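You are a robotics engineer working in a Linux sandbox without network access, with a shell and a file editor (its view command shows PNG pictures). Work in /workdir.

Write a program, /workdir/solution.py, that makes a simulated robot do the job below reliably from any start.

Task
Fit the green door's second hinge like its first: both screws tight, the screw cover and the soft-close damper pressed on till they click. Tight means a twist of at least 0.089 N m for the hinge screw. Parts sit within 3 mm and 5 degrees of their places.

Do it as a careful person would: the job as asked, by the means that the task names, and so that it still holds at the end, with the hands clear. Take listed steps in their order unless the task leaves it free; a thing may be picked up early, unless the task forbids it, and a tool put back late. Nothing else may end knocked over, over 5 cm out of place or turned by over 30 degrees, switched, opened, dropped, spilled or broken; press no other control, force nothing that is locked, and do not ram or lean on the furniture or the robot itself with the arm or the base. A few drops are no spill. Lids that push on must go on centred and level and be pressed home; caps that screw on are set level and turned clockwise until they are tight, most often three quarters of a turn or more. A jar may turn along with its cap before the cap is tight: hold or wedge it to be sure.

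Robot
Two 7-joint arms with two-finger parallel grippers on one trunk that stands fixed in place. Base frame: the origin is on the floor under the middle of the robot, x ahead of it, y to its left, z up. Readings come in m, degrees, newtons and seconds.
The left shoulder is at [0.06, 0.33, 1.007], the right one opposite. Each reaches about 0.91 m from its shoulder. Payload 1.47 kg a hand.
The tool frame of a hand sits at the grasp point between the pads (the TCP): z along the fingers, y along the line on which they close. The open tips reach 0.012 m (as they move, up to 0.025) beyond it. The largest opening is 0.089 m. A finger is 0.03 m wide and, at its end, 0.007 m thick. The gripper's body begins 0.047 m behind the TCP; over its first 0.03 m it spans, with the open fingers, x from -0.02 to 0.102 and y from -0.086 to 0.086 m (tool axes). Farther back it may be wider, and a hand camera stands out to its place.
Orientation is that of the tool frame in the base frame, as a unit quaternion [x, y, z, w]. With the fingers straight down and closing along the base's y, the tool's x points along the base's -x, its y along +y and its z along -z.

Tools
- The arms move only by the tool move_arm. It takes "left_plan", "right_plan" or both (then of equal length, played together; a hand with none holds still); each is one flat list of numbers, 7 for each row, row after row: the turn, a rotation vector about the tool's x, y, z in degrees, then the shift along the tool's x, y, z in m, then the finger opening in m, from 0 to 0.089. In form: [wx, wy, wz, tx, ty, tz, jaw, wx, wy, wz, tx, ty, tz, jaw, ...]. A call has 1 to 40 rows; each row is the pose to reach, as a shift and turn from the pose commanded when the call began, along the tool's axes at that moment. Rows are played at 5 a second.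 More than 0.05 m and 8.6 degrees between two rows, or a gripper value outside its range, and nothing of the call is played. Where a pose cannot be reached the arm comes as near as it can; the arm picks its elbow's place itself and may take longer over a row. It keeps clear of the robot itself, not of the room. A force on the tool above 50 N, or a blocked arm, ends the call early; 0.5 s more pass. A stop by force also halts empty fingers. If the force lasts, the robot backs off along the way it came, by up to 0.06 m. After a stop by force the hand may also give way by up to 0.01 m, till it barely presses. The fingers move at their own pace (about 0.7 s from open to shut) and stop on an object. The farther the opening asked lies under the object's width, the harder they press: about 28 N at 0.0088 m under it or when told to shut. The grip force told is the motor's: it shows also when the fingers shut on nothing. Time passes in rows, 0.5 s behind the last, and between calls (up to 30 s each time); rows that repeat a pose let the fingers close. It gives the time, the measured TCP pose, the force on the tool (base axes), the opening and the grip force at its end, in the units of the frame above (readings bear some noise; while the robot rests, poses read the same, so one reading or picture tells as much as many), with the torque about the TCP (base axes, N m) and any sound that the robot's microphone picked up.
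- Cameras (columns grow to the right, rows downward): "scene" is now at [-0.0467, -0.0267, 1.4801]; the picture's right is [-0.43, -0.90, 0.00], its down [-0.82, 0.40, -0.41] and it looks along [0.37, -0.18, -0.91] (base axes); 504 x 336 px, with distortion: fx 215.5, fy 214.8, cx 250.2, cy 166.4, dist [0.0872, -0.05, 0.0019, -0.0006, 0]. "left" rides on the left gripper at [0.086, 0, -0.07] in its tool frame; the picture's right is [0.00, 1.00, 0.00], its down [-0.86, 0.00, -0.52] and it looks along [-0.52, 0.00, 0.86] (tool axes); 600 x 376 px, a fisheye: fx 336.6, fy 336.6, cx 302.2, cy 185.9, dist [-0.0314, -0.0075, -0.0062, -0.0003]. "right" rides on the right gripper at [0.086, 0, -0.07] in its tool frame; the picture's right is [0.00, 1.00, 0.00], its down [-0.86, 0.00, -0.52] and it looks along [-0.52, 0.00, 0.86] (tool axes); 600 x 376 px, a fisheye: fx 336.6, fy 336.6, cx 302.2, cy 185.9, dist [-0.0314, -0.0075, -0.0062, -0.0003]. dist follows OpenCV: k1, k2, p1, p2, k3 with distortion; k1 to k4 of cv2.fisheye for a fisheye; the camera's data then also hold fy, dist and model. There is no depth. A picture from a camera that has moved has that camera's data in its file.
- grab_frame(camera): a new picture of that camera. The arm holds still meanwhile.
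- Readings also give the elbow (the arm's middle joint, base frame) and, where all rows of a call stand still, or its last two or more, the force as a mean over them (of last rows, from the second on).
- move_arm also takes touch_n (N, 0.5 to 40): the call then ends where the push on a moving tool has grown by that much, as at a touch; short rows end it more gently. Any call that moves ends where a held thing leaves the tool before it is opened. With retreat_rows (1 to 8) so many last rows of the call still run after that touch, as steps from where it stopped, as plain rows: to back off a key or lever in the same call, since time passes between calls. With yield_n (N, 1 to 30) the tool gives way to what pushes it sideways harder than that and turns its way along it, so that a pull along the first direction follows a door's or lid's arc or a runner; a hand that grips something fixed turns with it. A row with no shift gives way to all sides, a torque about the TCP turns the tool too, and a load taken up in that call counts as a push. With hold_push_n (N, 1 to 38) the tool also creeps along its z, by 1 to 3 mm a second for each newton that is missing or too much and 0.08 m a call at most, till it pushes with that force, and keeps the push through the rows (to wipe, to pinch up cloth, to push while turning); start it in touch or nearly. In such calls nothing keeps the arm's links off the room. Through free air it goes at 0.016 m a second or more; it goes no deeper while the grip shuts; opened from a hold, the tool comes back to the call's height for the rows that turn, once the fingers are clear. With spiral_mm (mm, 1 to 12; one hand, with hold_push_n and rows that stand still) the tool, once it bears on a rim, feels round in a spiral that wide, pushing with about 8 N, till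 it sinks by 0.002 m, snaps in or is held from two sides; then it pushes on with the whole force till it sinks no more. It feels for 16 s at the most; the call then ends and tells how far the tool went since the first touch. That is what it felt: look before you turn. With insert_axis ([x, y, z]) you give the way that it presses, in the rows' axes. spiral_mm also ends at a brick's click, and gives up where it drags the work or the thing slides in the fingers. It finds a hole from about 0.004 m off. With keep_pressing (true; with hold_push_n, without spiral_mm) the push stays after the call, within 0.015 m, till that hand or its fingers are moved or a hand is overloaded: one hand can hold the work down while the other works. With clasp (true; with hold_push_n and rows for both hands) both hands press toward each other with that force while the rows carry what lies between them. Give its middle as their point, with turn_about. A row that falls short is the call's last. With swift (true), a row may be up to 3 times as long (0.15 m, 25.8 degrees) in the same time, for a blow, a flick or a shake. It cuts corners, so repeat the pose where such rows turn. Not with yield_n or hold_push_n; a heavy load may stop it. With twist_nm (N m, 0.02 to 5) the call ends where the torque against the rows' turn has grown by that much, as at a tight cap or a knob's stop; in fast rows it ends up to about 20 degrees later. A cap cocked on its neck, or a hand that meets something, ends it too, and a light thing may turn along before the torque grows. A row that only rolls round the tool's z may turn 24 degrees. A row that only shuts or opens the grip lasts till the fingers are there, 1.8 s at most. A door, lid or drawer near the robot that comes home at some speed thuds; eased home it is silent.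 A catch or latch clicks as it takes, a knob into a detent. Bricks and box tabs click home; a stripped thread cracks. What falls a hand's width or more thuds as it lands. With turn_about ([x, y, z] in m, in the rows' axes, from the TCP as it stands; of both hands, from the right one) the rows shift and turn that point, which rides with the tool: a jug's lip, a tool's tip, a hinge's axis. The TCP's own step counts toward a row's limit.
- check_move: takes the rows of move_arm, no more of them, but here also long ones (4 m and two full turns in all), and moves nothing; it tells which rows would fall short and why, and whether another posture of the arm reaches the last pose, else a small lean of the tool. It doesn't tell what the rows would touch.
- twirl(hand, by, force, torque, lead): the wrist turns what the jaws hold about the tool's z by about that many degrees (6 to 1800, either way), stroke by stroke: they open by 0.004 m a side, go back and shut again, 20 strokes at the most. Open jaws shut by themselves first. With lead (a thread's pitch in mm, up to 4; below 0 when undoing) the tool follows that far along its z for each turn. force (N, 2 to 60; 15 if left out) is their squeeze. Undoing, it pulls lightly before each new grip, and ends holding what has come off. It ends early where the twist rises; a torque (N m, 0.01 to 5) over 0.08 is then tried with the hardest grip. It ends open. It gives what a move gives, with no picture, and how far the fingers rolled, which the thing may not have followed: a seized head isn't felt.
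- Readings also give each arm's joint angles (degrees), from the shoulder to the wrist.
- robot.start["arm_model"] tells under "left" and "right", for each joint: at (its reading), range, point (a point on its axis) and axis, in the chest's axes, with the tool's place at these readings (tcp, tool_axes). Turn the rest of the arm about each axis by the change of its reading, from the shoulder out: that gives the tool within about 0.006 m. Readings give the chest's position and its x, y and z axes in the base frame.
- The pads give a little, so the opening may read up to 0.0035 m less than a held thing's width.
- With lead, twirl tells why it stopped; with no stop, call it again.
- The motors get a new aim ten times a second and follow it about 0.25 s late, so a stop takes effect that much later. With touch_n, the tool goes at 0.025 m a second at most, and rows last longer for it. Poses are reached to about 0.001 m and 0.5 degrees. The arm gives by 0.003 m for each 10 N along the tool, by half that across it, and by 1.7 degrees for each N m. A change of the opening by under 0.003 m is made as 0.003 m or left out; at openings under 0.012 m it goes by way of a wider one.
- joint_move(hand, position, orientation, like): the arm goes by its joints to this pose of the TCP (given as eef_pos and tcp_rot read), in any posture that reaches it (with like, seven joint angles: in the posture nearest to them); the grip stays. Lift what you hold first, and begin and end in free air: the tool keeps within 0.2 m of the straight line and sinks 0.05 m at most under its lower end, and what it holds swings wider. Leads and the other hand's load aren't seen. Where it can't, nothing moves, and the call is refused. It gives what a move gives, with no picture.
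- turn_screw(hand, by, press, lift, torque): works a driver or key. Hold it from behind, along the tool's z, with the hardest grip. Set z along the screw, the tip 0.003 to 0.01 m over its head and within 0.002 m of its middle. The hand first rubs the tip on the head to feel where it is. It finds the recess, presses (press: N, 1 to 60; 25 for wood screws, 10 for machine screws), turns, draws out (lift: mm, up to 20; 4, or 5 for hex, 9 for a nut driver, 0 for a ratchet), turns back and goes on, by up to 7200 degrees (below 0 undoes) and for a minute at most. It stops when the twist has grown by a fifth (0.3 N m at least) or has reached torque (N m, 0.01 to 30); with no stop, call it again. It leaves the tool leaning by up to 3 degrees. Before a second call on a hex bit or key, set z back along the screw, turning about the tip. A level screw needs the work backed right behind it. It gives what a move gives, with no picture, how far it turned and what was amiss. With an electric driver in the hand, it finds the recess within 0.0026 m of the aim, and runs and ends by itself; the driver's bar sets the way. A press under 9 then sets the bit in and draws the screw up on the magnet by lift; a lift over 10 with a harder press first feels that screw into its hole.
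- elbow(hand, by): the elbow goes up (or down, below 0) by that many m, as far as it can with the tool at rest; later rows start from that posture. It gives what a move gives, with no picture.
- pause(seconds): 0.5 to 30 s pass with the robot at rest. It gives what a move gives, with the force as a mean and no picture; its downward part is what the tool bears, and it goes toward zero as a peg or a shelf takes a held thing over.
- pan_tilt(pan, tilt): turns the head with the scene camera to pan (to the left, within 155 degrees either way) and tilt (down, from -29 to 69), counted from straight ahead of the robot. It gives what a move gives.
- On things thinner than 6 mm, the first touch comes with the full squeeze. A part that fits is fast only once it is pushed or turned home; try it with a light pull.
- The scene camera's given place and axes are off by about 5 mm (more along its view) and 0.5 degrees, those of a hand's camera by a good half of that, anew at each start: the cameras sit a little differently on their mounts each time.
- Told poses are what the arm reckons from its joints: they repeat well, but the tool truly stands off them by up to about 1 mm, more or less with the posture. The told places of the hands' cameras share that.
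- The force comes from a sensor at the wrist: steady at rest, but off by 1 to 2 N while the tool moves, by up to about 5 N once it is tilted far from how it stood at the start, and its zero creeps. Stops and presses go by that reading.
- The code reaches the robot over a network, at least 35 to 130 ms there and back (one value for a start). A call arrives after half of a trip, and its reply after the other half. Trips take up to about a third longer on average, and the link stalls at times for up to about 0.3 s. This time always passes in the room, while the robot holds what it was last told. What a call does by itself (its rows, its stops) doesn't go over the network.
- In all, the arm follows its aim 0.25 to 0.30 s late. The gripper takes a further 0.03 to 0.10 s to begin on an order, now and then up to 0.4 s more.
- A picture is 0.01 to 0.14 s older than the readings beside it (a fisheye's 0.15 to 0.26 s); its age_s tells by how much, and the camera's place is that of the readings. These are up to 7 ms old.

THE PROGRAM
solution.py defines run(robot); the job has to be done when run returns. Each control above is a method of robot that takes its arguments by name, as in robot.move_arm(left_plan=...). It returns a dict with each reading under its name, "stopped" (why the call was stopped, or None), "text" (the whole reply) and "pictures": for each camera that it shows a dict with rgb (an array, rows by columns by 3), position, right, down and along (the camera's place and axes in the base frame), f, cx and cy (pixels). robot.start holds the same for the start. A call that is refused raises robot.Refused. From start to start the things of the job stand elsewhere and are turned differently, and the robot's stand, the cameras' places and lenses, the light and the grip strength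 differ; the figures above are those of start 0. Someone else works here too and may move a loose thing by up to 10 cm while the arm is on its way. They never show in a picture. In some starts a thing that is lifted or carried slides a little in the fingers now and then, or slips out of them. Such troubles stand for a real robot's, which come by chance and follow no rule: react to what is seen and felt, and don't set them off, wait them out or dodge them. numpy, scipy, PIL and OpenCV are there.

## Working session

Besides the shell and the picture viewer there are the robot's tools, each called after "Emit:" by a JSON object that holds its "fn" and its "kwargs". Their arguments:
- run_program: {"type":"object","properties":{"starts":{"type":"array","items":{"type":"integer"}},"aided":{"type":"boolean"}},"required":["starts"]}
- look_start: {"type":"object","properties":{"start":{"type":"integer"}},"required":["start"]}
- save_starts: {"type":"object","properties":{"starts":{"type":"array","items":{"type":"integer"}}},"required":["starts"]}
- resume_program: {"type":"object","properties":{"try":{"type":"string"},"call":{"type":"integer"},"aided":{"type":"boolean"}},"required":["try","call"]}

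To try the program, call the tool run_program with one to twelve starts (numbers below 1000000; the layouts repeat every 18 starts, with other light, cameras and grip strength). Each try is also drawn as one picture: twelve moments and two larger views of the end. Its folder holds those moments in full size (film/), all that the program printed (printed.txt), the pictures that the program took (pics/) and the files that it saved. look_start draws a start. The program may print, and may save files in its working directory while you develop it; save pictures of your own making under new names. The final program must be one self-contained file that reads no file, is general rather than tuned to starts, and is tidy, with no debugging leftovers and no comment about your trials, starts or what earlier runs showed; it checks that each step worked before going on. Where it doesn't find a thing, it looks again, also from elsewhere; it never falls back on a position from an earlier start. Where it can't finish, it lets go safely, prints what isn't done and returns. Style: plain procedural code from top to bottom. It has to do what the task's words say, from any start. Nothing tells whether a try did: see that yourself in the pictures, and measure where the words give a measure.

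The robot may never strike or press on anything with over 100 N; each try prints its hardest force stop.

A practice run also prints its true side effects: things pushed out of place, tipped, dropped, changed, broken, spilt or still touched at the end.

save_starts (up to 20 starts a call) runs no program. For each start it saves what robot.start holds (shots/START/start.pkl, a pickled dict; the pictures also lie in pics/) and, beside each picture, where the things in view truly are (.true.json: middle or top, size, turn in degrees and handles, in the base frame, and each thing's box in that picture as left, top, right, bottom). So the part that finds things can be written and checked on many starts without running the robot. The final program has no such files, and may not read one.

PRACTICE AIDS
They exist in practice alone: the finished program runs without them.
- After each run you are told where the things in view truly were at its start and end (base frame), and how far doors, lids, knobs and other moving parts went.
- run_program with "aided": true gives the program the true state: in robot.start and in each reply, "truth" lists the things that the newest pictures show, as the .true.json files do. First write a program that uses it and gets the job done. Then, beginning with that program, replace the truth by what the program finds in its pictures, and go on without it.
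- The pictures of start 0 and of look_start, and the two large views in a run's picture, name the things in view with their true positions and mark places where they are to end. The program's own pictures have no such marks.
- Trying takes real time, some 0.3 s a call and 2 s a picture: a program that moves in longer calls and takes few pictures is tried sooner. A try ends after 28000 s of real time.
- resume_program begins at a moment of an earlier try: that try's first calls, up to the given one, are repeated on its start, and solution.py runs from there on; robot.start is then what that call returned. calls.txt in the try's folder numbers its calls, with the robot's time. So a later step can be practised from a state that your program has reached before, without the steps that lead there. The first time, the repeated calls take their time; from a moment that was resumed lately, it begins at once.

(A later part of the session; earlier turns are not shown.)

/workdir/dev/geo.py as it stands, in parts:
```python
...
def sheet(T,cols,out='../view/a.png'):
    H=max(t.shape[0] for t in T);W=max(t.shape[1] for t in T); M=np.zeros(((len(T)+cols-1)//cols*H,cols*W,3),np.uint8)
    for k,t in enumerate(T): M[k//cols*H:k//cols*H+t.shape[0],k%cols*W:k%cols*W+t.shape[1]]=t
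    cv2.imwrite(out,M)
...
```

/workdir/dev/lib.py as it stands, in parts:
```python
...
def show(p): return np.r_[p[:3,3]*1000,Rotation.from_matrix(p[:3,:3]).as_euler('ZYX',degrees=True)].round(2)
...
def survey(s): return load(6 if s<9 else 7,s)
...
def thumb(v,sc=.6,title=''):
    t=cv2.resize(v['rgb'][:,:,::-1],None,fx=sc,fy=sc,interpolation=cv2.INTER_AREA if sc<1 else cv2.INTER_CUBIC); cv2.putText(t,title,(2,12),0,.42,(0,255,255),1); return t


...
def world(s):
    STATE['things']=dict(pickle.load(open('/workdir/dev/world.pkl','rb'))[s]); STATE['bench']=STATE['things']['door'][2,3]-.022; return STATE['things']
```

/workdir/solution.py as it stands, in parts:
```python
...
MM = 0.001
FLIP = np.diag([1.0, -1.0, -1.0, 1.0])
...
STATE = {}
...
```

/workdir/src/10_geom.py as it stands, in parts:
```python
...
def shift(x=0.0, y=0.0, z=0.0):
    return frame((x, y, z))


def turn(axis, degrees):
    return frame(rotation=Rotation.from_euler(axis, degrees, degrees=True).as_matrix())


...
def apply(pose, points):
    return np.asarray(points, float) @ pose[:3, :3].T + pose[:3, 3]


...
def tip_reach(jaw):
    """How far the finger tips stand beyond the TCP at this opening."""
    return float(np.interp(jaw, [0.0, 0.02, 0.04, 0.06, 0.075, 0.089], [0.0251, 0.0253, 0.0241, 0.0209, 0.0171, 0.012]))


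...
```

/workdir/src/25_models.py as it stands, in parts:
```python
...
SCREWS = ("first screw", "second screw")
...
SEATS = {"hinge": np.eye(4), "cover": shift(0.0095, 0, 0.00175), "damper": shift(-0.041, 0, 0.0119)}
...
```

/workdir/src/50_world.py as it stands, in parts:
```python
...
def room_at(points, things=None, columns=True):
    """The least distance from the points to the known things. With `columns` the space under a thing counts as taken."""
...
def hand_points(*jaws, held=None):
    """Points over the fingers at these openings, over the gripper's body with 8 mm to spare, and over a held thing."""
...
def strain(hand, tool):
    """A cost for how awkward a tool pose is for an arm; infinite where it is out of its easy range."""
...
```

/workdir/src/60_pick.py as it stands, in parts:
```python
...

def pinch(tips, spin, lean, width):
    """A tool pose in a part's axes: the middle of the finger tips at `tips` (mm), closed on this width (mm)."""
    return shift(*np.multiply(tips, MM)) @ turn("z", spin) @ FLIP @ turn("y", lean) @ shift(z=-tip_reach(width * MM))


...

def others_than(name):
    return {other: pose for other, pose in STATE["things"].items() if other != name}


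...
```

```bash
cd /workdir; cat dev/log.py dev/lib.py dev/build.sh dev/g7.py dev/g9.py
```

```text
# ---- dev logging
import pickle, time
LOG=[]
np.set_printoptions(precision=4,suppress=True,linewidth=200)
def show(p): return np.r_[p[:3,3]*1000,Rotation.from_matrix(p[:3,:3]).as_euler('ZYX',degrees=True)].round(2)
class Logged:
    def __init__(s,robot,verbose=1): s.r=robot; s.start=robot.start; s.Refused=robot.Refused; s.n=0; s.verbose=verbose; s.truth=robot.start.get('truth'); s.tag=''
    def __getattr__(s,name):
        f=getattr(s.r,name)
        def g(**k):
            s.n+=1; r=f(**k)
            if r.get('truth'): s.truth=r['truth']
            if name=='grab_frame':
                h=k['camera']
                LOG.append(dict(pic=r['pictures'][h],hand=h,tool=tool_pose(h) if h!='scene' else None,jaw=opening(h) if h!='scene' else 0,truth=r.get('truth'),call=s.n,tag=s.tag,
                   tools={x:tool_pose(x) for x in SHOULDER},jaws={x:opening(x) for x in SHOULDER},mount=STATE['mount'].get(h)))
                if s.verbose: print('#%d pic %d %s %s'%(s.n,len(LOG)-1,h,s.tag))
            elif s.verbose:
                hs=[h for h in SHOULDER if h+'_plan' in k or k.get('hand')==h] or ['right']
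                o={a:b for a,b in k.items() if not a.endswith('_plan') and a not in('orientation','like','position')}
                if name=='check_move': print('#%d check'%s.n,r['text']); return r
                for h in hs:
                    p=frame(r[h+'_eef_pos'],Rotation.from_quat(r[h+'_tcp_rot']).as_matrix())
                    print('#%d t%.0f %s %s %s p%s f%.0f tilt%.1f F%s T%s jaw%.1f g%.0f %s'%(s.n,r['t'],name,h[0],o or '',(p[:3,3]*1000).round(1),facing_of(p),tilt_of(p),np.round(r[h+'_force'],1),np.round(r[h+'_wrist_torque'],2),r[h+'_gripper_width']*1000,r[h+'_grip_force'],(r['stopped'] or '')[:70]))
                extra={a:b for a,b in r.items() if not a.startswith(('left_','right_','chest','head')) and a not in('t','text','pictures','truth','stopped') and 'joints allow' not in a and not a.startswith('stopped')}
                if extra: print('    ',extra)
                if name in('turn_screw','twirl') or s.verbose>1: print('    ',[l for l in r['text'].split('\n') if not l.startswith(('left_','right_','chest','head','t:','right j','left j'))])
            return r
        return g
def dump(): pickle.dump(LOG,open('log.pkl','wb'))
def T(robot,name):
    return [t for t in robot.truth if t['name']==name]
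def begin(robot,verbose=1):
    robot=Logged(robot,verbose); note(robot.start); STATE.update(jaw={h:(OPEN if opening(h)>.085 else 0.0 if robot.start[h+'_grip_force']>5 else opening(h)) for h in SHOULDER},mount={'left':NOMINAL_MOUNT,'right':NOMINAL_MOUNT}); return robot
PARKS={'left':upright((.25,.52,1.1),45),'right':upright((.25,-.52,1.1),-45)}
def park_both(robot):
    for h in('left','right'):
        p=tool_pose(h); p[2,3]=1.11; move(robot,h,p); take_posture(robot,h,PARKS[h])
def true_hinge(t): return shift(*t['centre'])@turn('z',t['yaw'])@turn('x',t['tilt'])@shift(0,.0267,-.0045)@turn('z',90)
import glob,pickle,sys
exec(''.join(open(f).read() for f in sorted(glob.glob('/workdir/src/*.py'))))
from scipy.optimize import least_squares
import geo
from geo import sheet
np.set_printoptions(precision=4,suppress=True,linewidth=200)
STATE.update(mount={'left':NOMINAL_MOUNT,'right':NOMINAL_MOUNT},things={},held={},bench=.74,**{'false screws':[]})
def old_mount(x): return frame(geo.MOUNT_P+x[:3],geo.MOUNT_R@Rotation.from_rotvec(x[3:6]).as_matrix())
def old_views(run,x,name):
    L=pickle.load(open(f'/workdir/runs/{run}/log.pkl','rb')); STATE['mount'][name]=old_mount(x)
    return [make_view(l['cam'],name,frame(l['p'],l['R']),l['jaw']) for l in L]
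def overlay(shape,pose,view,size=360,pad=12,title='',gamma=.7):
    e=visible_edges(shape,pose,view); uv=project(view,apply(pose,e[:,:3] if len(e)>3 else shape['edges'][:,:3]))
    c=(uv.min(0)+uv.max(0))/2; w=min(600,(uv.max(0)-uv.min(0)).max()+2*pad); k=size/w
    M=np.array([[k,0,size/2-c[0]*k],[0,k,size/2-c[1]*k]]); t=cv2.warpAffine((255*(view['rgb'][:,:,::-1]/255.)**gamma).astype(np.uint8),M,(size,size),flags=cv2.INTER_CUBIC)
    if len(e)>3:
        for u,v in uv@M[:,:2].T+M[:,2]: cv2.circle(t,(int(u*16),int(v*16)),14,(0,0,255),-1,cv2.LINE_AA,4)
    cv2.putText(t,title,(2,12),0,.42,(0,255,255),1); return t
def fit_dims(make,d0,groups,iters=(5,3,2,2,1.5,1.5),sig=1.5,free=(5,5,5,5,5,5)):
    """groups: list of [views,pose]; d0: dict of dims"""
    keys=list(d0); d=np.array([d0[k] for k in keys],float); D0=d.copy(); n=len(d)
    for reach in iters:
        sh=make(**dict(zip(keys,d))); J=[];G=[];W=[]
        for gi,(views,pose) in enumerate(groups):
            for v in views:
                eye=apply(inv(pose),lens_pose(v)[:3,3])
                def alle(s):
                    parts=[s['edges']]
                    for a,b,r in s['rods']:
                        a,b=np.array(a,float),np.array(b,float); q=unit(np.cross(b-a,eye/MM-(a+b)/2))*r
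                        parts+=[line(a+sd*q,b+sd*q,spacing=1.0) for sd in(1,-1)]
                    return np.vstack(parts)
                A=alle(sh); e=visible_edges(sh,pose,v)
                if len(e)<4: continue
                idx=np.array([np.argmin(np.abs(A[:,:6]-r[:6]).sum(1)) for r in e])
                il=inv(lens_pose(v))@pose; px,al,nr=edge_normals(v,il,e); g,c=nearest_edges(v,px,al,nr,reach)
                j=np.zeros((len(e),n+6*len(groups)))
                for k in range(n):
                    for h in(1e-4,-1e-4):
                        dd=d.copy(); dd[k]+=h; B=alle(make(**dict(zip(keys,dd))))
                        if len(B)==len(A): j[:,k]=((to_pixels(v,apply(il,B[idx,:3]))-px)*nr).sum(1)/h; break
                for k in range(6): j[:,n+6*gi+k]=((to_pixels(v,apply(il@SMALL_STEPS[k],e[:,:3]))-px)*nr).sum(1)/1e-5
                J.append(j);G.append(g);W.append(c*e[:,6])
        J=np.vstack(J);G=np.concatenate(G);W=np.concatenate(W); s=np.zeros(J.shape[1])
        pr=np.r_[np.full(n,sig**-2.),np.tile((np.maximum(free,1e-4)*np.repeat([MM,np.pi/180],3))**-2,len(groups))]
        for _ in range(6):
            t=W/(1+((G-J@s)/(.35*reach))**2)**1.5; s=np.linalg.solve(J.T@(J*t[:,None])+np.diag(pr),J.T@(t*G)-np.r_[(d-D0)*sig**-2,np.zeros(6*len(groups))])
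        d+=s[:n]
        for gi,g in enumerate(groups): g[1]=g[1]@nudge(s[n+6*gi:n+6*gi+6])
    print({k:round(float(x),2) for k,x in zip(keys,d)},'med',np.median(np.abs(G-J@s)[W>.3]))
    return make(**dict(zip(keys,d)))
def show(p): return np.r_[p[:3,3]*1000,Rotation.from_matrix(p[:3,:3]).as_euler('ZYX',degrees=True)].round(2)
survey_=survey
def survey(s): return load(6 if s<9 else 7,s)
def load(run,start='*'):
    f=glob.glob(f'/workdir/runs/{int(run):03d}_start{start}/log.pkl')[0]
    L=pickle.load(open(f,'rb')); V=[]
    for l in L:
        v=make_view(l['pic'],l['hand'],l['tool'],l['jaw']); v.update({k:l[k] for k in l if k not in('pic',)}); V.append(v)
    return V
def thumb(v,sc=.6,title=''):
    t=cv2.resize(v['rgb'][:,:,::-1],None,fx=sc,fy=sc,interpolation=cv2.INTER_AREA if sc<1 else cv2.INTER_CUBIC); cv2.putText(t,title,(2,12),0,.42,(0,255,255),1); return t


def edge_normals(view, in_lens, edges):
    pixels = to_pixels(view, apply(in_lens, edges[:, :3]))
    along = unit(to_pixels(view, apply(in_lens, edges[:, :3] + 0.0005 * edges[:, 3:6])) - pixels)
    return pixels, along, np.c_[-along[:, 1], along[:, 0]]
SMALL_STEPS = [nudge(1e-5 * np.eye(6)[k]) for k in range(6)]
def cal(s):
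    m,D=pickle.load(open('/workdir/dev/cal.pkl','rb'))[s]; STATE['mount']=dict(m); return survey(s),D
def truths(V):
    out={}
    for v in V:
        for t in v['truth'] or []:
            L=out.setdefault(t['name'],[])
            if not any(np.linalg.norm(np.subtract(t['centre'],u['centre']))<.003 for u in L): L.append(t)
    return out
def crop(v,p,half,size=250,title='',gamma=.7):
    u,w=project(v,np.array(p,float)); k=size/(2*half); M=np.array([[k,0,size/2-u*k],[0,k,size/2-w*k]])
    t=cv2.warpAffine((255*(v['rgb'][:,:,::-1]/255.)**gamma).astype(np.uint8),M,(size,size),flags=cv2.INTER_CUBIC); cv2.putText(t,title,(2,12),0,.42,(0,255,255),1); return t

def behind_fingers(view, points, g=0.0008):
    return hidden_by(grown(finger_boxes(view["jaw"]),g), apply(inv(view["tool"]), points), STATE["mount"][view["hand"]][:3, 3])
def world(s):
    STATE['things']=dict(pickle.load(open('/workdir/dev/world.pkl','rb'))[s]); STATE['bench']=STATE['things']['door'][2,3]-.022; return STATE['things']
#!/bin/bash
cd /workdir; cat src/*.py "$@" > solution.py; python3 -m py_compile solution.py
from lib import *
import time
for s in range(18):
    th=world(s); o=[]; t0=time.time()
    for n in('hinge',)+SCREWS+('cover','damper'):
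        now=grip_options(n,th[n],others_than(n))
        fut=dict(others_than(n))
        if n!='hinge': fut=with_hinge_fitted(fut)
        if n in('cover','damper'): fut={k:v for k,v in fut.items() if k not in SCREWS and not(n=='damper' and k=='cover')}
        f=grip_options(n,th[n],fut)
        d=lambda L:'NONE' if not L else '%s%s%.1f j%d'%(L[0]['hand'][0],'F' if L[0]['final'] else '-',L[0]['cost'],L[0]['jaw']*1000)
        o.append(n[:3]+' '+d(f)+(' (now %s)'%d(now) if not f or not f[0]['final'] else ''))
    print(s,' | '.join(o),'%.1fs'%(time.time()-t0))
from lib import *
W=pickle.load(open('world.pkl','rb'))
for s in range(18):
    V,D=cal(s); th=world(s); t=truths(V); b=t['tool block'][0]
    th['tool block']=shift(*b['centre'][:2],.81)@turn('z',b['yaw']+90); th['driver']=th['tool block']@shift(z=-.064)
    if s in(2,5,9,14):
        find_parts(None,SCREWS,V); print([min(np.linalg.norm(apply(th[n],(.004,0,0))-u['centre']) for u in t['hinge screw'])*1000 for n in SCREWS])
    W[s]=dict(th)
pickle.dump(W,open('world.pkl','wb'))
for s,n in((1,'hinge'),(16,'second screw'),(15,'first screw'),(9,'first screw'),(10,'second screw'),(3,'cover')):
    th=world(s); print(s,n,show(inv(th['door'])@th[n]))
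    for k,(g,w,c,f) in enumerate(grips(n)):
        tool=th[n]@g; st=[strain(h,tool) for h in HANDS]
        if min(st)==np.inf or k>23: continue
        pts=apply(tool,hand_points((w+6)*MM,w*MM)); r={o:round(room_at(pts,{o:p})*1000,1) for o,p in others_than(n).items()}
        print('  ',k,show(g)[[0,1,2,3,4]],np.round(st,1),{o:float(x) for o,x in r.items() if x<4},round((pts[:,2].min()-STATE['bench'])*1000,1))
```

```bash
cd /workdir/dev; cat > g10.py <<'E'
from lib import *
for s,n in((1,'hinge'),(16,'second screw'),(15,'first screw')):
    th=world(s); print(s,n)
    for k,p in th.items(): print('   ',k,show(inv(th['door'])@p))
    print(show(th['door']))
V=survey(1); print(len(V))
sheet([thumb(v,.8) for v in V[:9]],3)
E
python3 g10.py
```

```text
1 hinge
    door [ 0.  0.  0. -0.  0.  0.]
    fittings [ 0.  0.  0. -0.  0.  0.]
    keep off [ 0.  0.  0. -0.  0.  0.]
    driver [  80.98 -164.01  -14.76  -10.09    0.01   -0.04]
    tool block [  81.   -163.97   49.24  -10.09    0.01   -0.04]
    rack [-124.61  -64.92   -6.14   -0.11    0.     -0.04]
    cup block [ -49.72 -175.15   -4.14   -0.      0.25   -0.11]
    hinge [ -26.66 -121.47   -8.75  108.53    6.13    7.22]
    damper [-78.74   2.21 -22.06 168.49  -0.18   0.43]
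    cover [-138.43  117.57  -21.8   159.88    0.05    0.13]
    first screw [-100.79   54.05  -17.85  102.05   12.55    1.35]
    second screw [-154.97  -83.56  -17.88  147.48   12.51    0.81]
[ 464.75 -105.13  760.84    0.09   -0.02    0.03]
16 second screw
    door [ 0.  0.  0. -0.  0.  0.]
    fittings [ 0.  0.  0. -0.  0.  0.]
    keep off [ 0.  0.  0. -0.  0.  0.]
    driver [ 103.37 -175.42  -15.23    7.01    0.02   -0.  ]
    tool block [ 103.39 -175.41   48.77    7.01    0.02   -0.  ]
    rack [-124.46  -64.9    -6.45    0.02   -0.03   -0.02]
    cup block [ -49.6  -175.04   -4.07    0.1    -0.15    0.15]
    hinge [-43.95 -20.2   -7.45 151.17  12.52  -6.64]
    damper [-132.36   94.34  -21.68   54.05    0.06   -0.03]
    cover [ -81.46 -118.25  -22.17  109.25    0.13   -0.06]
    first screw [-55.35  83.79 -17.93 167.74  12.52  -0.05]
    second screw [  13.46 -167.24  -18.05  -84.11   12.55   -0.04]
[414.66 -55.57 761.22  -0.01  -0.02   0.01]
15 first screw
    door [ 0.  0. -0.  0.  0. -0.]
    fittings [ 0.  0. -0.  0.  0. -0.]
    keep off [ 0.  0. -0.  0.  0. -0.]
    driver [  93.07 -174.78  -15.53    1.98    0.     -0.01]
    tool block [  93.07 -174.76   48.47    1.98    0.     -0.01]
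    rack [-124.63  -64.9    -6.21   -0.09    0.05    0.11]
    cup block [ -49.72 -174.99   -4.22    0.07   -0.08   -0.02]
    hinge [ -98.3  -208.73   -6.33   50.66  -18.68    0.72]
    damper [-99.85 227.06 -21.81 164.42  -0.2    0.29]
    cover [-148.47    8.04  -21.93   77.19    0.46    0.25]
    first screw [-107.21  146.83  -17.76  -87.03   12.51   -0.65]
    second screw [-139.98   93.27  -17.86 -114.76   12.5     1.15]
[ 464.87 -105.26  761.57    0.02    0.      0.01]
9
```

View /workdir/view/a.png

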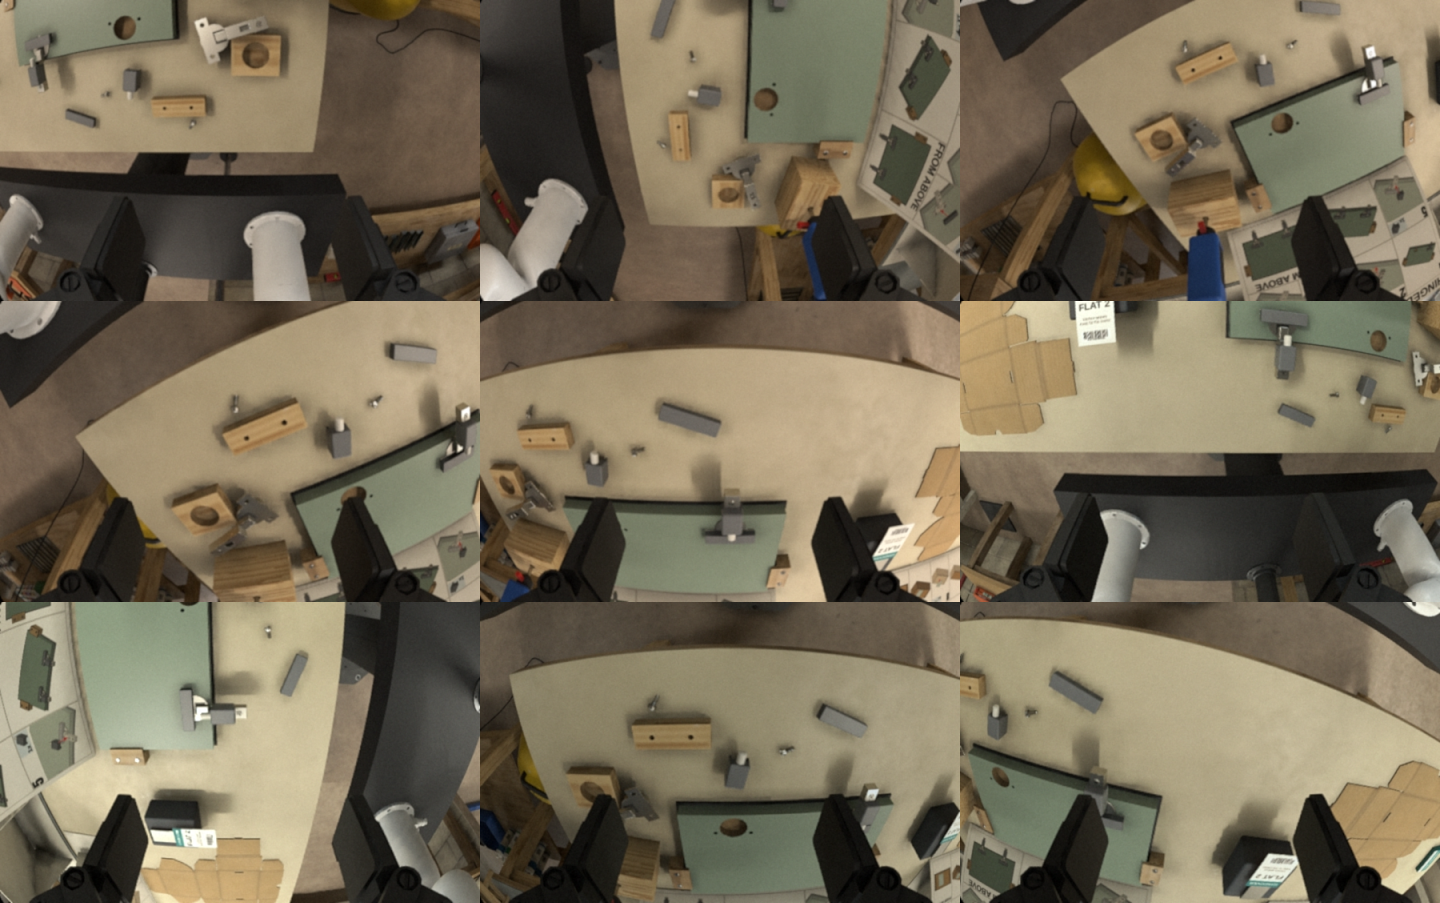

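```bash
cd /workdir; python3 - <<'E'
import re
p='src/60_pick.py'; s=open(p).read()
a=s.index('def pinch('); b=s.index('def others_than')
s=s[:a]+'''def pinch(tips, spin, lean, width, roll=0):
    """A tool pose in a part's axes: the middle of the finger tips at `tips` (mm), closed on this width (mm)."""
    return (shift(*np.multiply(tips, MM)) @ turn("z", spin) @ FLIP @ turn("y", lean) @ turn("x", roll)
            @ shift(z=-tip_reach(width * MM) - (0.016 * np.sin(np.radians(abs(lean))) if tips[2] < 3 else 0)))


def grips(name):
    """The ways to take a part: (tool pose in its axes, width in mm, cost, whether the part can be fitted from it)."""
    if name == "hinge":
        return [(pinch((x, 0, z), spin, lean, 16, roll), 16, abs(x + 38) / 15 + abs(z - 6) / 6 + spin / 200 + abs(roll) / 3, True)
                for x in (-38, -46, -56) for z in (6, 10.5) for spin in (0, 180) for lean in (0, 9, -9, 18, -18) for roll in (0, 7, -7)]
    if name == "damper":
        return ([(pinch((x, 0, z), spin, lean, 21.2), 21.2, abs(x) / 8 + (z - 8) / 8 + spin / 400 + abs(lean) / 15, True)
                 for x in (0, -7, 7) for z in (8, 13) for spin in (0, 180) for lean in (0, 12, -12, 22, -22)]
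                + [(pinch((6.5, y, 8), spin, lean, 43.3), 43.3, 1 + abs(y) / 10, False)
                   for y in (0, -10, 10) for spin in (90, -90) for lean in (0, 15, -15)])
    if name == "cover":
        return ([(pinch((x, 0, 2), spin, 0, 61.4), 61.4, abs(x) / 6, True) for x in (0, -4, 4, -8, 8) for spin in (0, 180)]
                + [(pinch((0, y, 2), spin, lean, 16.2, roll), 16.2, abs(y) / 25 + abs(roll) / 3, False)
                   for y in (0, -12, 12, -24, 24, -34, 34) for spin in (90, -90) for lean in (0, 12, -12) for roll in (0, 7, -7)])
    level = turn("y", -12.5)
    return ([(level @ pinch((x, 0, abs(roll) / 5 - 4.1), spin, 0, 5, roll), 4.6 if x > 15 else 9, abs(x - 18.5) / 30 + abs(roll) / 4,
              (x, spin, roll) == (18.5, 180, 0)) for x in (18.5, 9, 2, -5, -12) for spin in (0, 180) for roll in (0, 7, -7) if x < 15 or not roll]
            + [(level @ pinch((4, y, -4.1), spin, 0, 16), 16.5, 3 + abs(y) / 10, False) for y in (0, -6, 6, -11, 11) for spin in (90, -90)])


def seats_of(name):
    """The poses in which a part is to end; the cover may face either way."""
    if name in SCREWS:
        return []
    seat = STATE["things"]["door"] @ SEATS[name]
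    return [seat, seat @ turn("z", 180)] if name == "cover" else [seat]


def grip_options(name, pose, things):
    """The better grips that the hands can take on a part lying so among these things, the best first."""
    ways, options = [], []
    for grip, width, cost, fits in grips(name):
        for hand in HANDS:
            then = min((strain(hand, seat @ grip) for seat in seats_of(name)), default=0.0 if hand == "left" else np.inf)
            final = fits and then < np.inf
            ways.append({"cost": cost + strain(hand, pose @ grip) + (then if final else 8.0), "hand": hand, "grip": grip,
                         "tool": pose @ grip, "width": width * MM, "final": final})
    for way in sorted(ways, key=lambda way: way["cost"]):
        if way["cost"] >= min((option["cost"] + 1.5 for option in options), default=np.inf):
            break
        for play in (0.0094, 0.005) if name in SCREWS else (0.014, 0.007):
            jaw = max(way["width"] + play, 0.0125)
            points = apply(way["tool"], hand_points(jaw, way["width"]))
            room = room_at(points, things)
            if room > 0.001 and points[:, 2].min() > STATE["bench"] + (-0.001 if name in SCREWS else 0.001):
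                options.append({**way, "cost": way["cost"] + 0.004 / room + 0.004 / play, "jaw": jaw})
    return sorted(options, key=lambda option: option["cost"])


'''+s[b:]
open(p,'w').write(s)
E
cd dev; python3 g7.py
```

```text
0 hin rF2.5 j30 | fir lF2.4 j14 | sec NONE (now l-9.0 j14) | cov rF1.0 j75 | dam lF0.8 j35 2.7s
1 hin rF5.5 j30 | fir lF0.7 j14 | sec lF1.1 j14 | cov rF0.7 j75 | dam rF4.2 j35 7.1s
2 hin rF2.5 j30 | fir lF2.3 j14 | sec lF1.3 j14 | cov r-9.3 j30 (now rF0.6 j75) | dam lF0.5 j35 3.1s
3 hin rF2.7 j23 | fir lF1.2 j14 | sec l-8.8 j14 (now l-8.7 j14) | cov r-11.0 j30 (now r-11.0 j30) | dam rF0.9 j35 6.4s
4 hin lF1.8 j30 | fir NONE (now lF1.7 j14) | sec r-9.5 j18 (now lF3.5 j14) | cov lF0.9 j75 | dam rF0.9 j35 3.4s
5 hin lF3.2 j23 | fir lF2.2 j14 | sec r-13.9 j25 (now r-13.9 j25) | cov rF0.7 j75 | dam lF1.1 j35 4.3s
6 hin lF1.6 j30 | fir r-9.4 j18 (now r-9.4 j18) | sec lF0.9 j14 | cov rF1.7 j75 | dam lF1.0 j35 3.0s
7 hin lF1.3 j30 | fir lF1.2 j14 | sec lF1.4 j14 | cov rF1.0 j75 | dam lF1.1 j35 1.9s
8 hin rF1.8 j30 | fir lF1.0 j14 | sec lF0.8 j14 | cov r-9.6 j23 (now r-9.2 j30) | dam lF1.2 j35 3.6s
9 hin rF1.0 j30 | fir r-9.4 j18 (now r-9.4 j18) | sec lF2.6 j14 | cov l-9.3 j30 (now l-9.3 j30) | dam rF0.9 j35 4.1s
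10 hin rF2.8 j30 | fir l-8.6 j14 (now l-8.6 j14) | sec r-9.8 j18 (now r-9.8 j18) | cov rF1.3 j68 | dam rF1.7 j28 5.2s
11 hin rF3.0 j30 | fir lF1.8 j14 | sec lF1.6 j14 | cov l-8.5 j30 (now rF0.6 j75) | dam lF1.2 j35 3.8s
12 hin lF4.6 j30 | fir lF1.4 j14 | sec lF1.5 j14 | cov l-10.8 j23 (now l-10.8 j23) | dam rF1.2 j35 6.6s
13 hin rF3.3 j30 | fir lF2.3 j14 | sec lF1.6 j14 | cov rF1.0 j75 | dam lF0.9 j35 4.9s
14 hin lF1.1 j30 | fir r-9.5 j18 (now r-9.5 j18) | sec lF2.8 j12 | cov lF1.4 j75 | dam lF0.9 j35 2.4s
15 hin rF1.5 j30 | fir l-11.8 j25 (now l-11.8 j25) | sec lF1.4 j14 | cov rF1.0 j75 | dam rF1.2 j35 3.6s
16 hin rF2.2 j30 | fir lF0.8 j14 | sec r-12.4 j18 (now r-12.4 j18) | cov rF1.1 j75 | dam rF0.5 j35 4.2s
17 hin rF2.6 j23 | fir lF0.9 j14 | sec lF1.7 j14 | cov l-10.5 j30 (now l-10.5 j30) | dam rF0.6 j35 6.0s
```

```bash
cd /workdir; cat runs/020_start0/printed.txt | cut -c1-420; echo; cat runs/021_start0/printed.txt | cut -c1-420; tail -25 runs/021_start0/calls.txt | cut -c1-200; ls runs/020_start0
```

```text
#1 t94 move_arm r {'touch_n': 2} p[424.5 -77.3 797.5] f-0 tilt0.3 F[-0.2 -0.4  0. ] T[ 0.   -0.04  0.  ] jaw8.8 g28 stopped in row 8 (right hand): the force on the tool changed by as muc
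#2 pic 0 right 
[([0.351, -0.068, 0.743], 78, -113.0), ([0.424, -0.077, 0.771], 0, 174.0), ([0.388, -0.055, 0.767], 0, -90.0)]
#3 t96 move_arm r {'hold_push_n': 3} p[425.  -77.3 796. ] f-0 tilt0.3 F[-1.3 -1.   3.1] T[0.01 0.   0.01] jaw8.8 g28 
#4 pic 1 right 
[([0.351, -0.068, 0.743], 78, -113.0), ([0.424, -0.077, 0.769], 0, 174.0), ([0.388, -0.055, 0.767], 0, -90.0)]
#5 t133 twirl r {'hand': 'right', 'by': 540, 'lead': 1.8, 'force': 15} p[423.6 -77.6 793. ] f-0 tilt0.5 F[0.  0.1 0. ] T[ 0.   -0.03 -0.01] jaw14.8 g0 
     {'fingers rolled': 540.0, 'strokes': 5}
     ['fingers rolled: 540.0', 'strokes: 5']
#6 pic 2 right 
[([0.351, -0.068, 0.743], 78, -113.0), ([0.424, -0.078, 0.767], 0, -14.0), ([0.387, -0.055, 0.766], 5, -90.0)]
#7 t134 move_arm r  p[424.1 -78.5 818.1] f-0 tilt0.5 F[-0.2  0.4 -0.2] T[-0.04 -0.04 -0.01] jaw20.0 g0 
#8 pic 3 right 
[([0.351, -0.068, 0.743], 78, -113.0), ([0.424, -0.078, 0.767], 0, -14.0), ([0.388, -0.054, 0.767], 0, -91.0)]

#1 t138 move_arm r  p[ 470.2 -234.4 1039.8] f-1 tilt0.5 F[-0.1  0.2  0.1] T[-0.03 -0.05 -0.01] jaw70.0 g0 
#2 t139 move_arm r  p[ 469.5 -233.9  926.1] f-1 tilt0.1 F[0.  0.7 0. ] T[-0.09 -0.03 -0.01] jaw70.0 g0 
#3 t140 move_arm r  p[ 469.3 -234.1  927.2] f-1 tilt0.3 F[-0.2  0.1 -0.1] T[-0.01 -0.06  0.  ] jaw41.9 g28 
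#4 t143 move_arm r  p[424.3 -77.4 960.8] f0 tilt0.4 F[-0.4  0.  -3.1] T[ 0.   -0.07 -0.01] jaw41.9 g28 
#5 pic 0 right 
[([0.424, -0.078, 0.767], 0, -14.0), ([0.388, -0.054, 0.767], 0, -91.0)] [([0.423, -0.078, 0.78], 0.0)]
#6 t168 turn_screw r {'hand': 'right', 'by': 3600, 'press': 20, 'lift': 4} p[423.4 -78.5 946. ] f2 tilt0.8 F[ 0.2  0.2 -6.1] T[ 0.01 -0.08  0.13] jaw41.9 g28 the twist has grown
     {'heard': 'click', 'turned': 0.0}
     ['heard: click', 'turned: 0.0', 'stopped: the twist has grown']
#7 pic 1 right 
[([0.424, -0.077, 0.76], 0, 40.0), ([0.388, -0.054, 0.767], 0, -91.0)] [([0.424, -0.077, 0.765], -1407.4)]
t: 168.3
left_eef_pos: [0.2494, 0.5204, 1.0993]
left_tcp_rot: [0.925, 0.38, 0.0, 0.002]
left_force: [-0.1, 0.0, 0.0]
left_wrist_torque: [0.0, 0.0, -0.01]
left_gripper_width: 0.02
left_grip_force: 0.0
left_joint angles: [-71.2, -42.5, 16.0, 129.1, 10.9, 92.3, -14.1]
left_elbow: [0.022, 0.1731, 1.257]
right_eef_pos: [0.4234, -0.0785, 0.946]
right_tcp_rot: [1.0, 0.014, 0.003, -0.006]
right_force: [0.2, 0.2, -6.1]
right_wrist_torque: [0.01, -0.08, 0.13]
right_gripper_width: 0.0419
right_grip_force: 27.6
right_joint angles: [-49.3, -23.7, 76.7, 124.3, 26.5, 63.5, 12.3]
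right_elbow: [0.029, -0.2163, 1.28]
chest position: [0.0001, -0.0001, 1.007]
chest axes: [[1.0, 0.0, -0.0001], [0.0, 1.0, 0.0], [0.0001, 0.0, 1.0]]
head pan, tilt: [-25.8, 65.6]
heard: click
turned: 0.0
stopped: the twist has grown
#8 t169 move_arm r  p[423.  -78.4 977.4] f1 tilt0.7 F[ 0.1  0.  -3.4] T[ 0.01 -0.01  0.  ] jaw41.9 g28 
#9 pic 2 right 
[([0.424, -0.077, 0.76], 0, 40.0), ([0.388, -0.054, 0.767], 0, -91.0)] [([0.424, -0.078, 0.796], -1407.4)]
63 78.0 s grab_frame
64 79.3 s move_arm
65 80.3 s move_arm
66 80.4 s grab_frame
67 80.5 s grab_frame
68 87.8 s move_arm
69 91.5 s move_arm
70 91.5 s grab_frame
71 93.7 s move_arm
72 93.8 s grab_frame
73 96.4 s move_arm
74 96.5 s grab_frame
75 133.2 s twirl
76 133.3 s grab_frame
77 134.3 s move_arm
78 134.4 s grab_frame
79 137.5 s move_arm
80 139.0 s move_arm
81 140.4 s move_arm
82 143.3 s move_arm
83 143.4 s grab_frame
84 168.3 s turn_screw
85 168.4 s grab_frame
86 169.4 s move_arm
87 169.6 s grab_frame
calls.txt
film
film.png
log.pkl
pics
printed.txt
solution.py
```

```bash
cd /workdir; cat runs/022_start0/printed.txt | cut -c1-300; echo;  cat runs/023_start0/printed.txt | cut -c1-300; cd dev; python3 -c "
from lib import *
for s in range(18):
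    th=world(s); print(s,show(th['door'])[:2],show(inv(th['door'])@th['driver'])[[0,1,3]])
"
```

```text
#1 t172 move_arm r  p[ 469.9 -234.1  997.5] f-1 tilt0.1 F[ 0.1  0.1 -3. ] T[-0.01  0.   -0.01] jaw41.9 g28 
#2 pic 0 right 
[([0.469, -0.235, 0.775], 0, -91.0)]
#3 t174 move_arm r {'touch_n': 3} p[ 470.6 -234.2  980.8] f-1 tilt0.2 F[-0.1 -0.1 -2.9] T[-0.01  0.07 -0.01] jaw41.9 g28 stopped in row 1 (right hand): the force on the tool changed by as muc
#4 pic 1 right 
[([0.469, -0.235, 0.775], 0, -91.0)]
#5 t175 move_arm r  p[ 470.1 -233.8  981.3] f-1 tilt0.2 F[0.  0.  0.3] T[ 0.01 -0.02  0.  ] jaw69.7 g0 
#6 t179 move_arm r  p[329.6 -59.6 998.8] f102 tilt0.3 F[0.  0.1 0. ] T[ 0.   -0.04 -0.01] jaw69.7 g0 
#7 pic 2 right 
[([0.471, -0.233, 0.899], 2, -88.0)]
#8 t181 move_arm r  p[273.3 -57.9 800.7] f102 tilt0.1 F[ 0.6 -0.1  0.3] T[0.03 0.05 0.  ] jaw72.4 g0 
#9 pic 3 right 
[([0.274, -0.059, 0.745], 0, 12.0)]
#10 t184 move_arm r {'touch_n': 3} p[274.1 -59.8 761.7] f102 tilt0.1 F[0.  0.  0.5] T[ 0.01 -0.03 -0.01] jaw72.4 g0 
#11 t185 move_arm r  p[274.  -59.9 761.7] f102 tilt0.1 F[0.  0.  0.6] T[ 0.01 -0.02 -0.01] jaw61.9 g28 
#12 pic 4 right 
[([0.274, -0.059, 0.745], 0, 12.0)]
#13 t190 move_arm r  p[424.1 -54.4 797.8] f0 tilt0.1 F[0.  0.2 0.3] T[-0.03 -0.02 -0.02] jaw61.9 g28 
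#14 pic 5 right 
[([0.425, -0.054, 0.781], 0, -90.0)]
#15 t191 move_arm r {'touch_n': 3} p[424.1 -54.3 789.6] f-0 tilt0.1 F[0.1 0.1 0.8] T[-0.05 -0.01 -0.02] jaw61.9 g27 stopped in row 2 (right hand): the force on the tool changed by as muc
#16 pic 6 right 
[([0.425, -0.054, 0.773], 0, -90.0)]
#17 t193 move_arm r {'hold_push_n': 8, 'keep_pressing': True} p[424.6 -54.  789.4] f-0 tilt0.3 F[-2.4 -1.   8.3] T[-0.21  0.09 -0.08] jaw61.9 g28 
#18 pic 7 right 
[([0.426, -0.054, 0.773], 0, -90.0)]
#19 t195 move_arm r {'hold_push_n': 15, 'keep_pressing': True} p[424.9 -53.8 789.4] f-0 tilt0.5 F[-2.7 -0.9 14.4] T[-0.39  0.13 -0.09] jaw61.9 g28 
#20 pic 8 right 
[([0.426, -0.054, 0.773], 1, -90.0)]
#21 t197 move_arm r {'hold_push_n': 22, 'keep_pressing': True} p[426.1 -53.5 785.9] f-0 tilt0.3 F[-4.7 -3.  22.7] T[-0.18  0.12 -0.08] jaw62.5 g28 
#22 pic 9 right 
[([0.427, -0.053, 0.771], 4, -90.0)]
#23 t199 move_arm r {'hold_push_n': 30, 'keep_pressing': True} p[426.8 -53.5 784.4] f-1 tilt0.5 F[-6.9 -2.6 30.5] T[-0.47  0.2  -0.11] jaw62.5 g28 
#24 pic 10 right 
[([0.427, -0.053, 0.771], 5, -90.0)]
#25 t200 move_arm r  p[426.8 -53.5 784.4] f-1 tilt0.5 F[-5.1 -1.7 25.5] T[-0.44  0.16 -0.13] jaw62.5 g27 
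#26 pic 11 right 
[([0.427, -0.053, 0.771], 5, -90.0)]
#27 t202 move_arm r  p[426.9 -53.8 784.5] f-1 tilt0.6 F[0.  0.3 0.3] T[-0.02 -0.02 -0.01] jaw72.4 g0 
#28 t204 move_arm r  p[423.8 -55.1 823.5] f-0 tilt0.1 F[0.2 0.2 0.2] T[-0.01  0.   -0.02] jaw72.4 g0 
#29 pic 12 right 
[([0.427, -0.054, 0.771], 5, -90.0)]
#30 t206 move_arm r  p[286.5  67.6 820.3] f47 tilt0.2 F[0.4 0.2 0.1] T[-0.02  0.03 -0.01] jaw40.3 g0 
#31 pic 13 right 
[([0.282, 0.062, 0.751], 0, 137.0)]
#32 t209 move_arm r {'touch_n': 3} p[287.   67.2 771.9] f47 tilt0.3 F[0.1 0.1 0.1] T[ 0.02 -0.02 -0.01] jaw40.3 g0 
#33 t210 move_arm r  p[287.   67.1 772. ] f47 tilt0.3 F[0.  0.1 0.1] T[ 0.01 -0.01 -0.01] jaw22.3 g28 
#34 pic 14 right 
[([0.282, 0.062, 0.751], 0, 137.0)]
#35 t215 move_arm r  p[373.9 -55.3 822.4] f180 tilt0.1 F[ 0.6 -0.4  0. ] T[0.08 0.05 0.01] jaw22.3 g28 
#36 pic 15 right 
[([0.381, -0.055, 0.801], 0, -90.0)]
#37 t217 move_arm r {'touch_n': 3} p[373.7 -55.2 814.9] f180 tilt0.3 F[0.1 0.2 1.2] T[-0.03 -0.01  0.  ] jaw22.3 g27 stopped in row 1 (right hand): the force on the tool changed by as muc
#38 pic 16 right 
[([0.381, -0.055, 0.794], 0, -90.0)]
#39 t219 move_arm r {'hold_push_n': 8, 'keep_pressing': True} p[373.8 -54.5 812.3] f180 tilt0.0 F[0.6 2.4 0.7] T[ 0.04 -0.04 -0.05] jaw22.3 g28 
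#40 pic 17 right 
[([0.381, -0.055, 0.791], 0, -90.0)]
#41 t221 move_arm r {'hold_push_n': 15, 'keep_pressing': True} p[373.2 -54.3 806.1] f180 tilt0.3 F[-5.  0. 13.] T[-0.13  0.1  -0.05] jaw22.0 g28 
     {'heard': 'snap'}
#42 pic 18 right 
[([0.38, -0.054, 0.785], 0, -90.0)]
#43 t222 move_arm r  p[373.2 -54.3 806.1] f180 tilt0.3 F[-4.   0.9  9.8] T[-0.1   0.09 -0.05] jaw22.0 g28 
#44 pic 19 right 
[([0.38, -0.054, 0.785], 0, -90.0)]
#45 t224 move_arm r  p[373.1 -54.3 806.1] f180 tilt0.3 F[0.2 0.3 0.2] T[-0.01 -0.01 -0.01] jaw40.3 g0 
#46 t226 move_arm r  p[373.6 -55.4 853. ] f180 tilt0.3 F[ 0.3  0.5 -0.2] T[-0.05  0.01 -0.01] jaw40.3 g0 
#47 pic 20 right 
[([0.38, -0.054, 0.785], 0, -90.0)]
#48 pic 21 right 
[([0.388, -0.054, 0.767], 0, -91.0)]

True [348.29 -51.29 966.9  100.    45.   180.  ]
True [359.65 -57.78 969.25  75.    40.   180.  ]
True [339.83 -61.28 969.25 125.    40.   180.  ]
True [348.23 -51.12 966.04 100.    45.   180.  ]
True [359.59 -57.61 968.39  75.    40.   180.  ]
True [339.77 -61.11 968.39 125.    40.   180.  ]
0 [414.63 -54.6 ] [  55.01 -180.51   -1.11]
1 [ 464.75 -105.13] [  80.98 -164.01  -10.09]
2 [415.11  -5.57] [ 138.29 -175.12   -0.87]
3 [414.23 -55.4 ] [  99.12 -197.42   -4.9 ]
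4 [414.73 -54.81] [  71.12 -169.26  -13.05]
5 [414.53 -55.13] [  86.96 -201.09   -1.14]
6 [414.64 -54.98] [ 130.42 -164.97    9.02]
7 [414.18 -55.2 ] [ 123.11 -189.61   -9.91]
8 [ 464.41 -155.62] [  31.7  -176.36  -22.96]
9 [ 464.6  -104.68] [  29.47 -171.31   -0.98]
10 [414.75 -55.41] [  91.3  -204.57   -1.98]
11 [414.83 -55.17] [  69.13 -196.85    7.99]
12 [ 415.28 -105.28] [  93.51 -189.83   29.93]
13 [415.04  -4.56] [  80.76 -184.54    3.94]
14 [414.67 -55.26] [  72.7  -191.61  -14.89]
15 [ 464.87 -105.26] [  93.07 -174.78    1.98]
16 [414.66 -55.57] [ 103.37 -175.42    7.01]
17 [414.46 -54.95] [  64.68 -163.99  -30.95]
```

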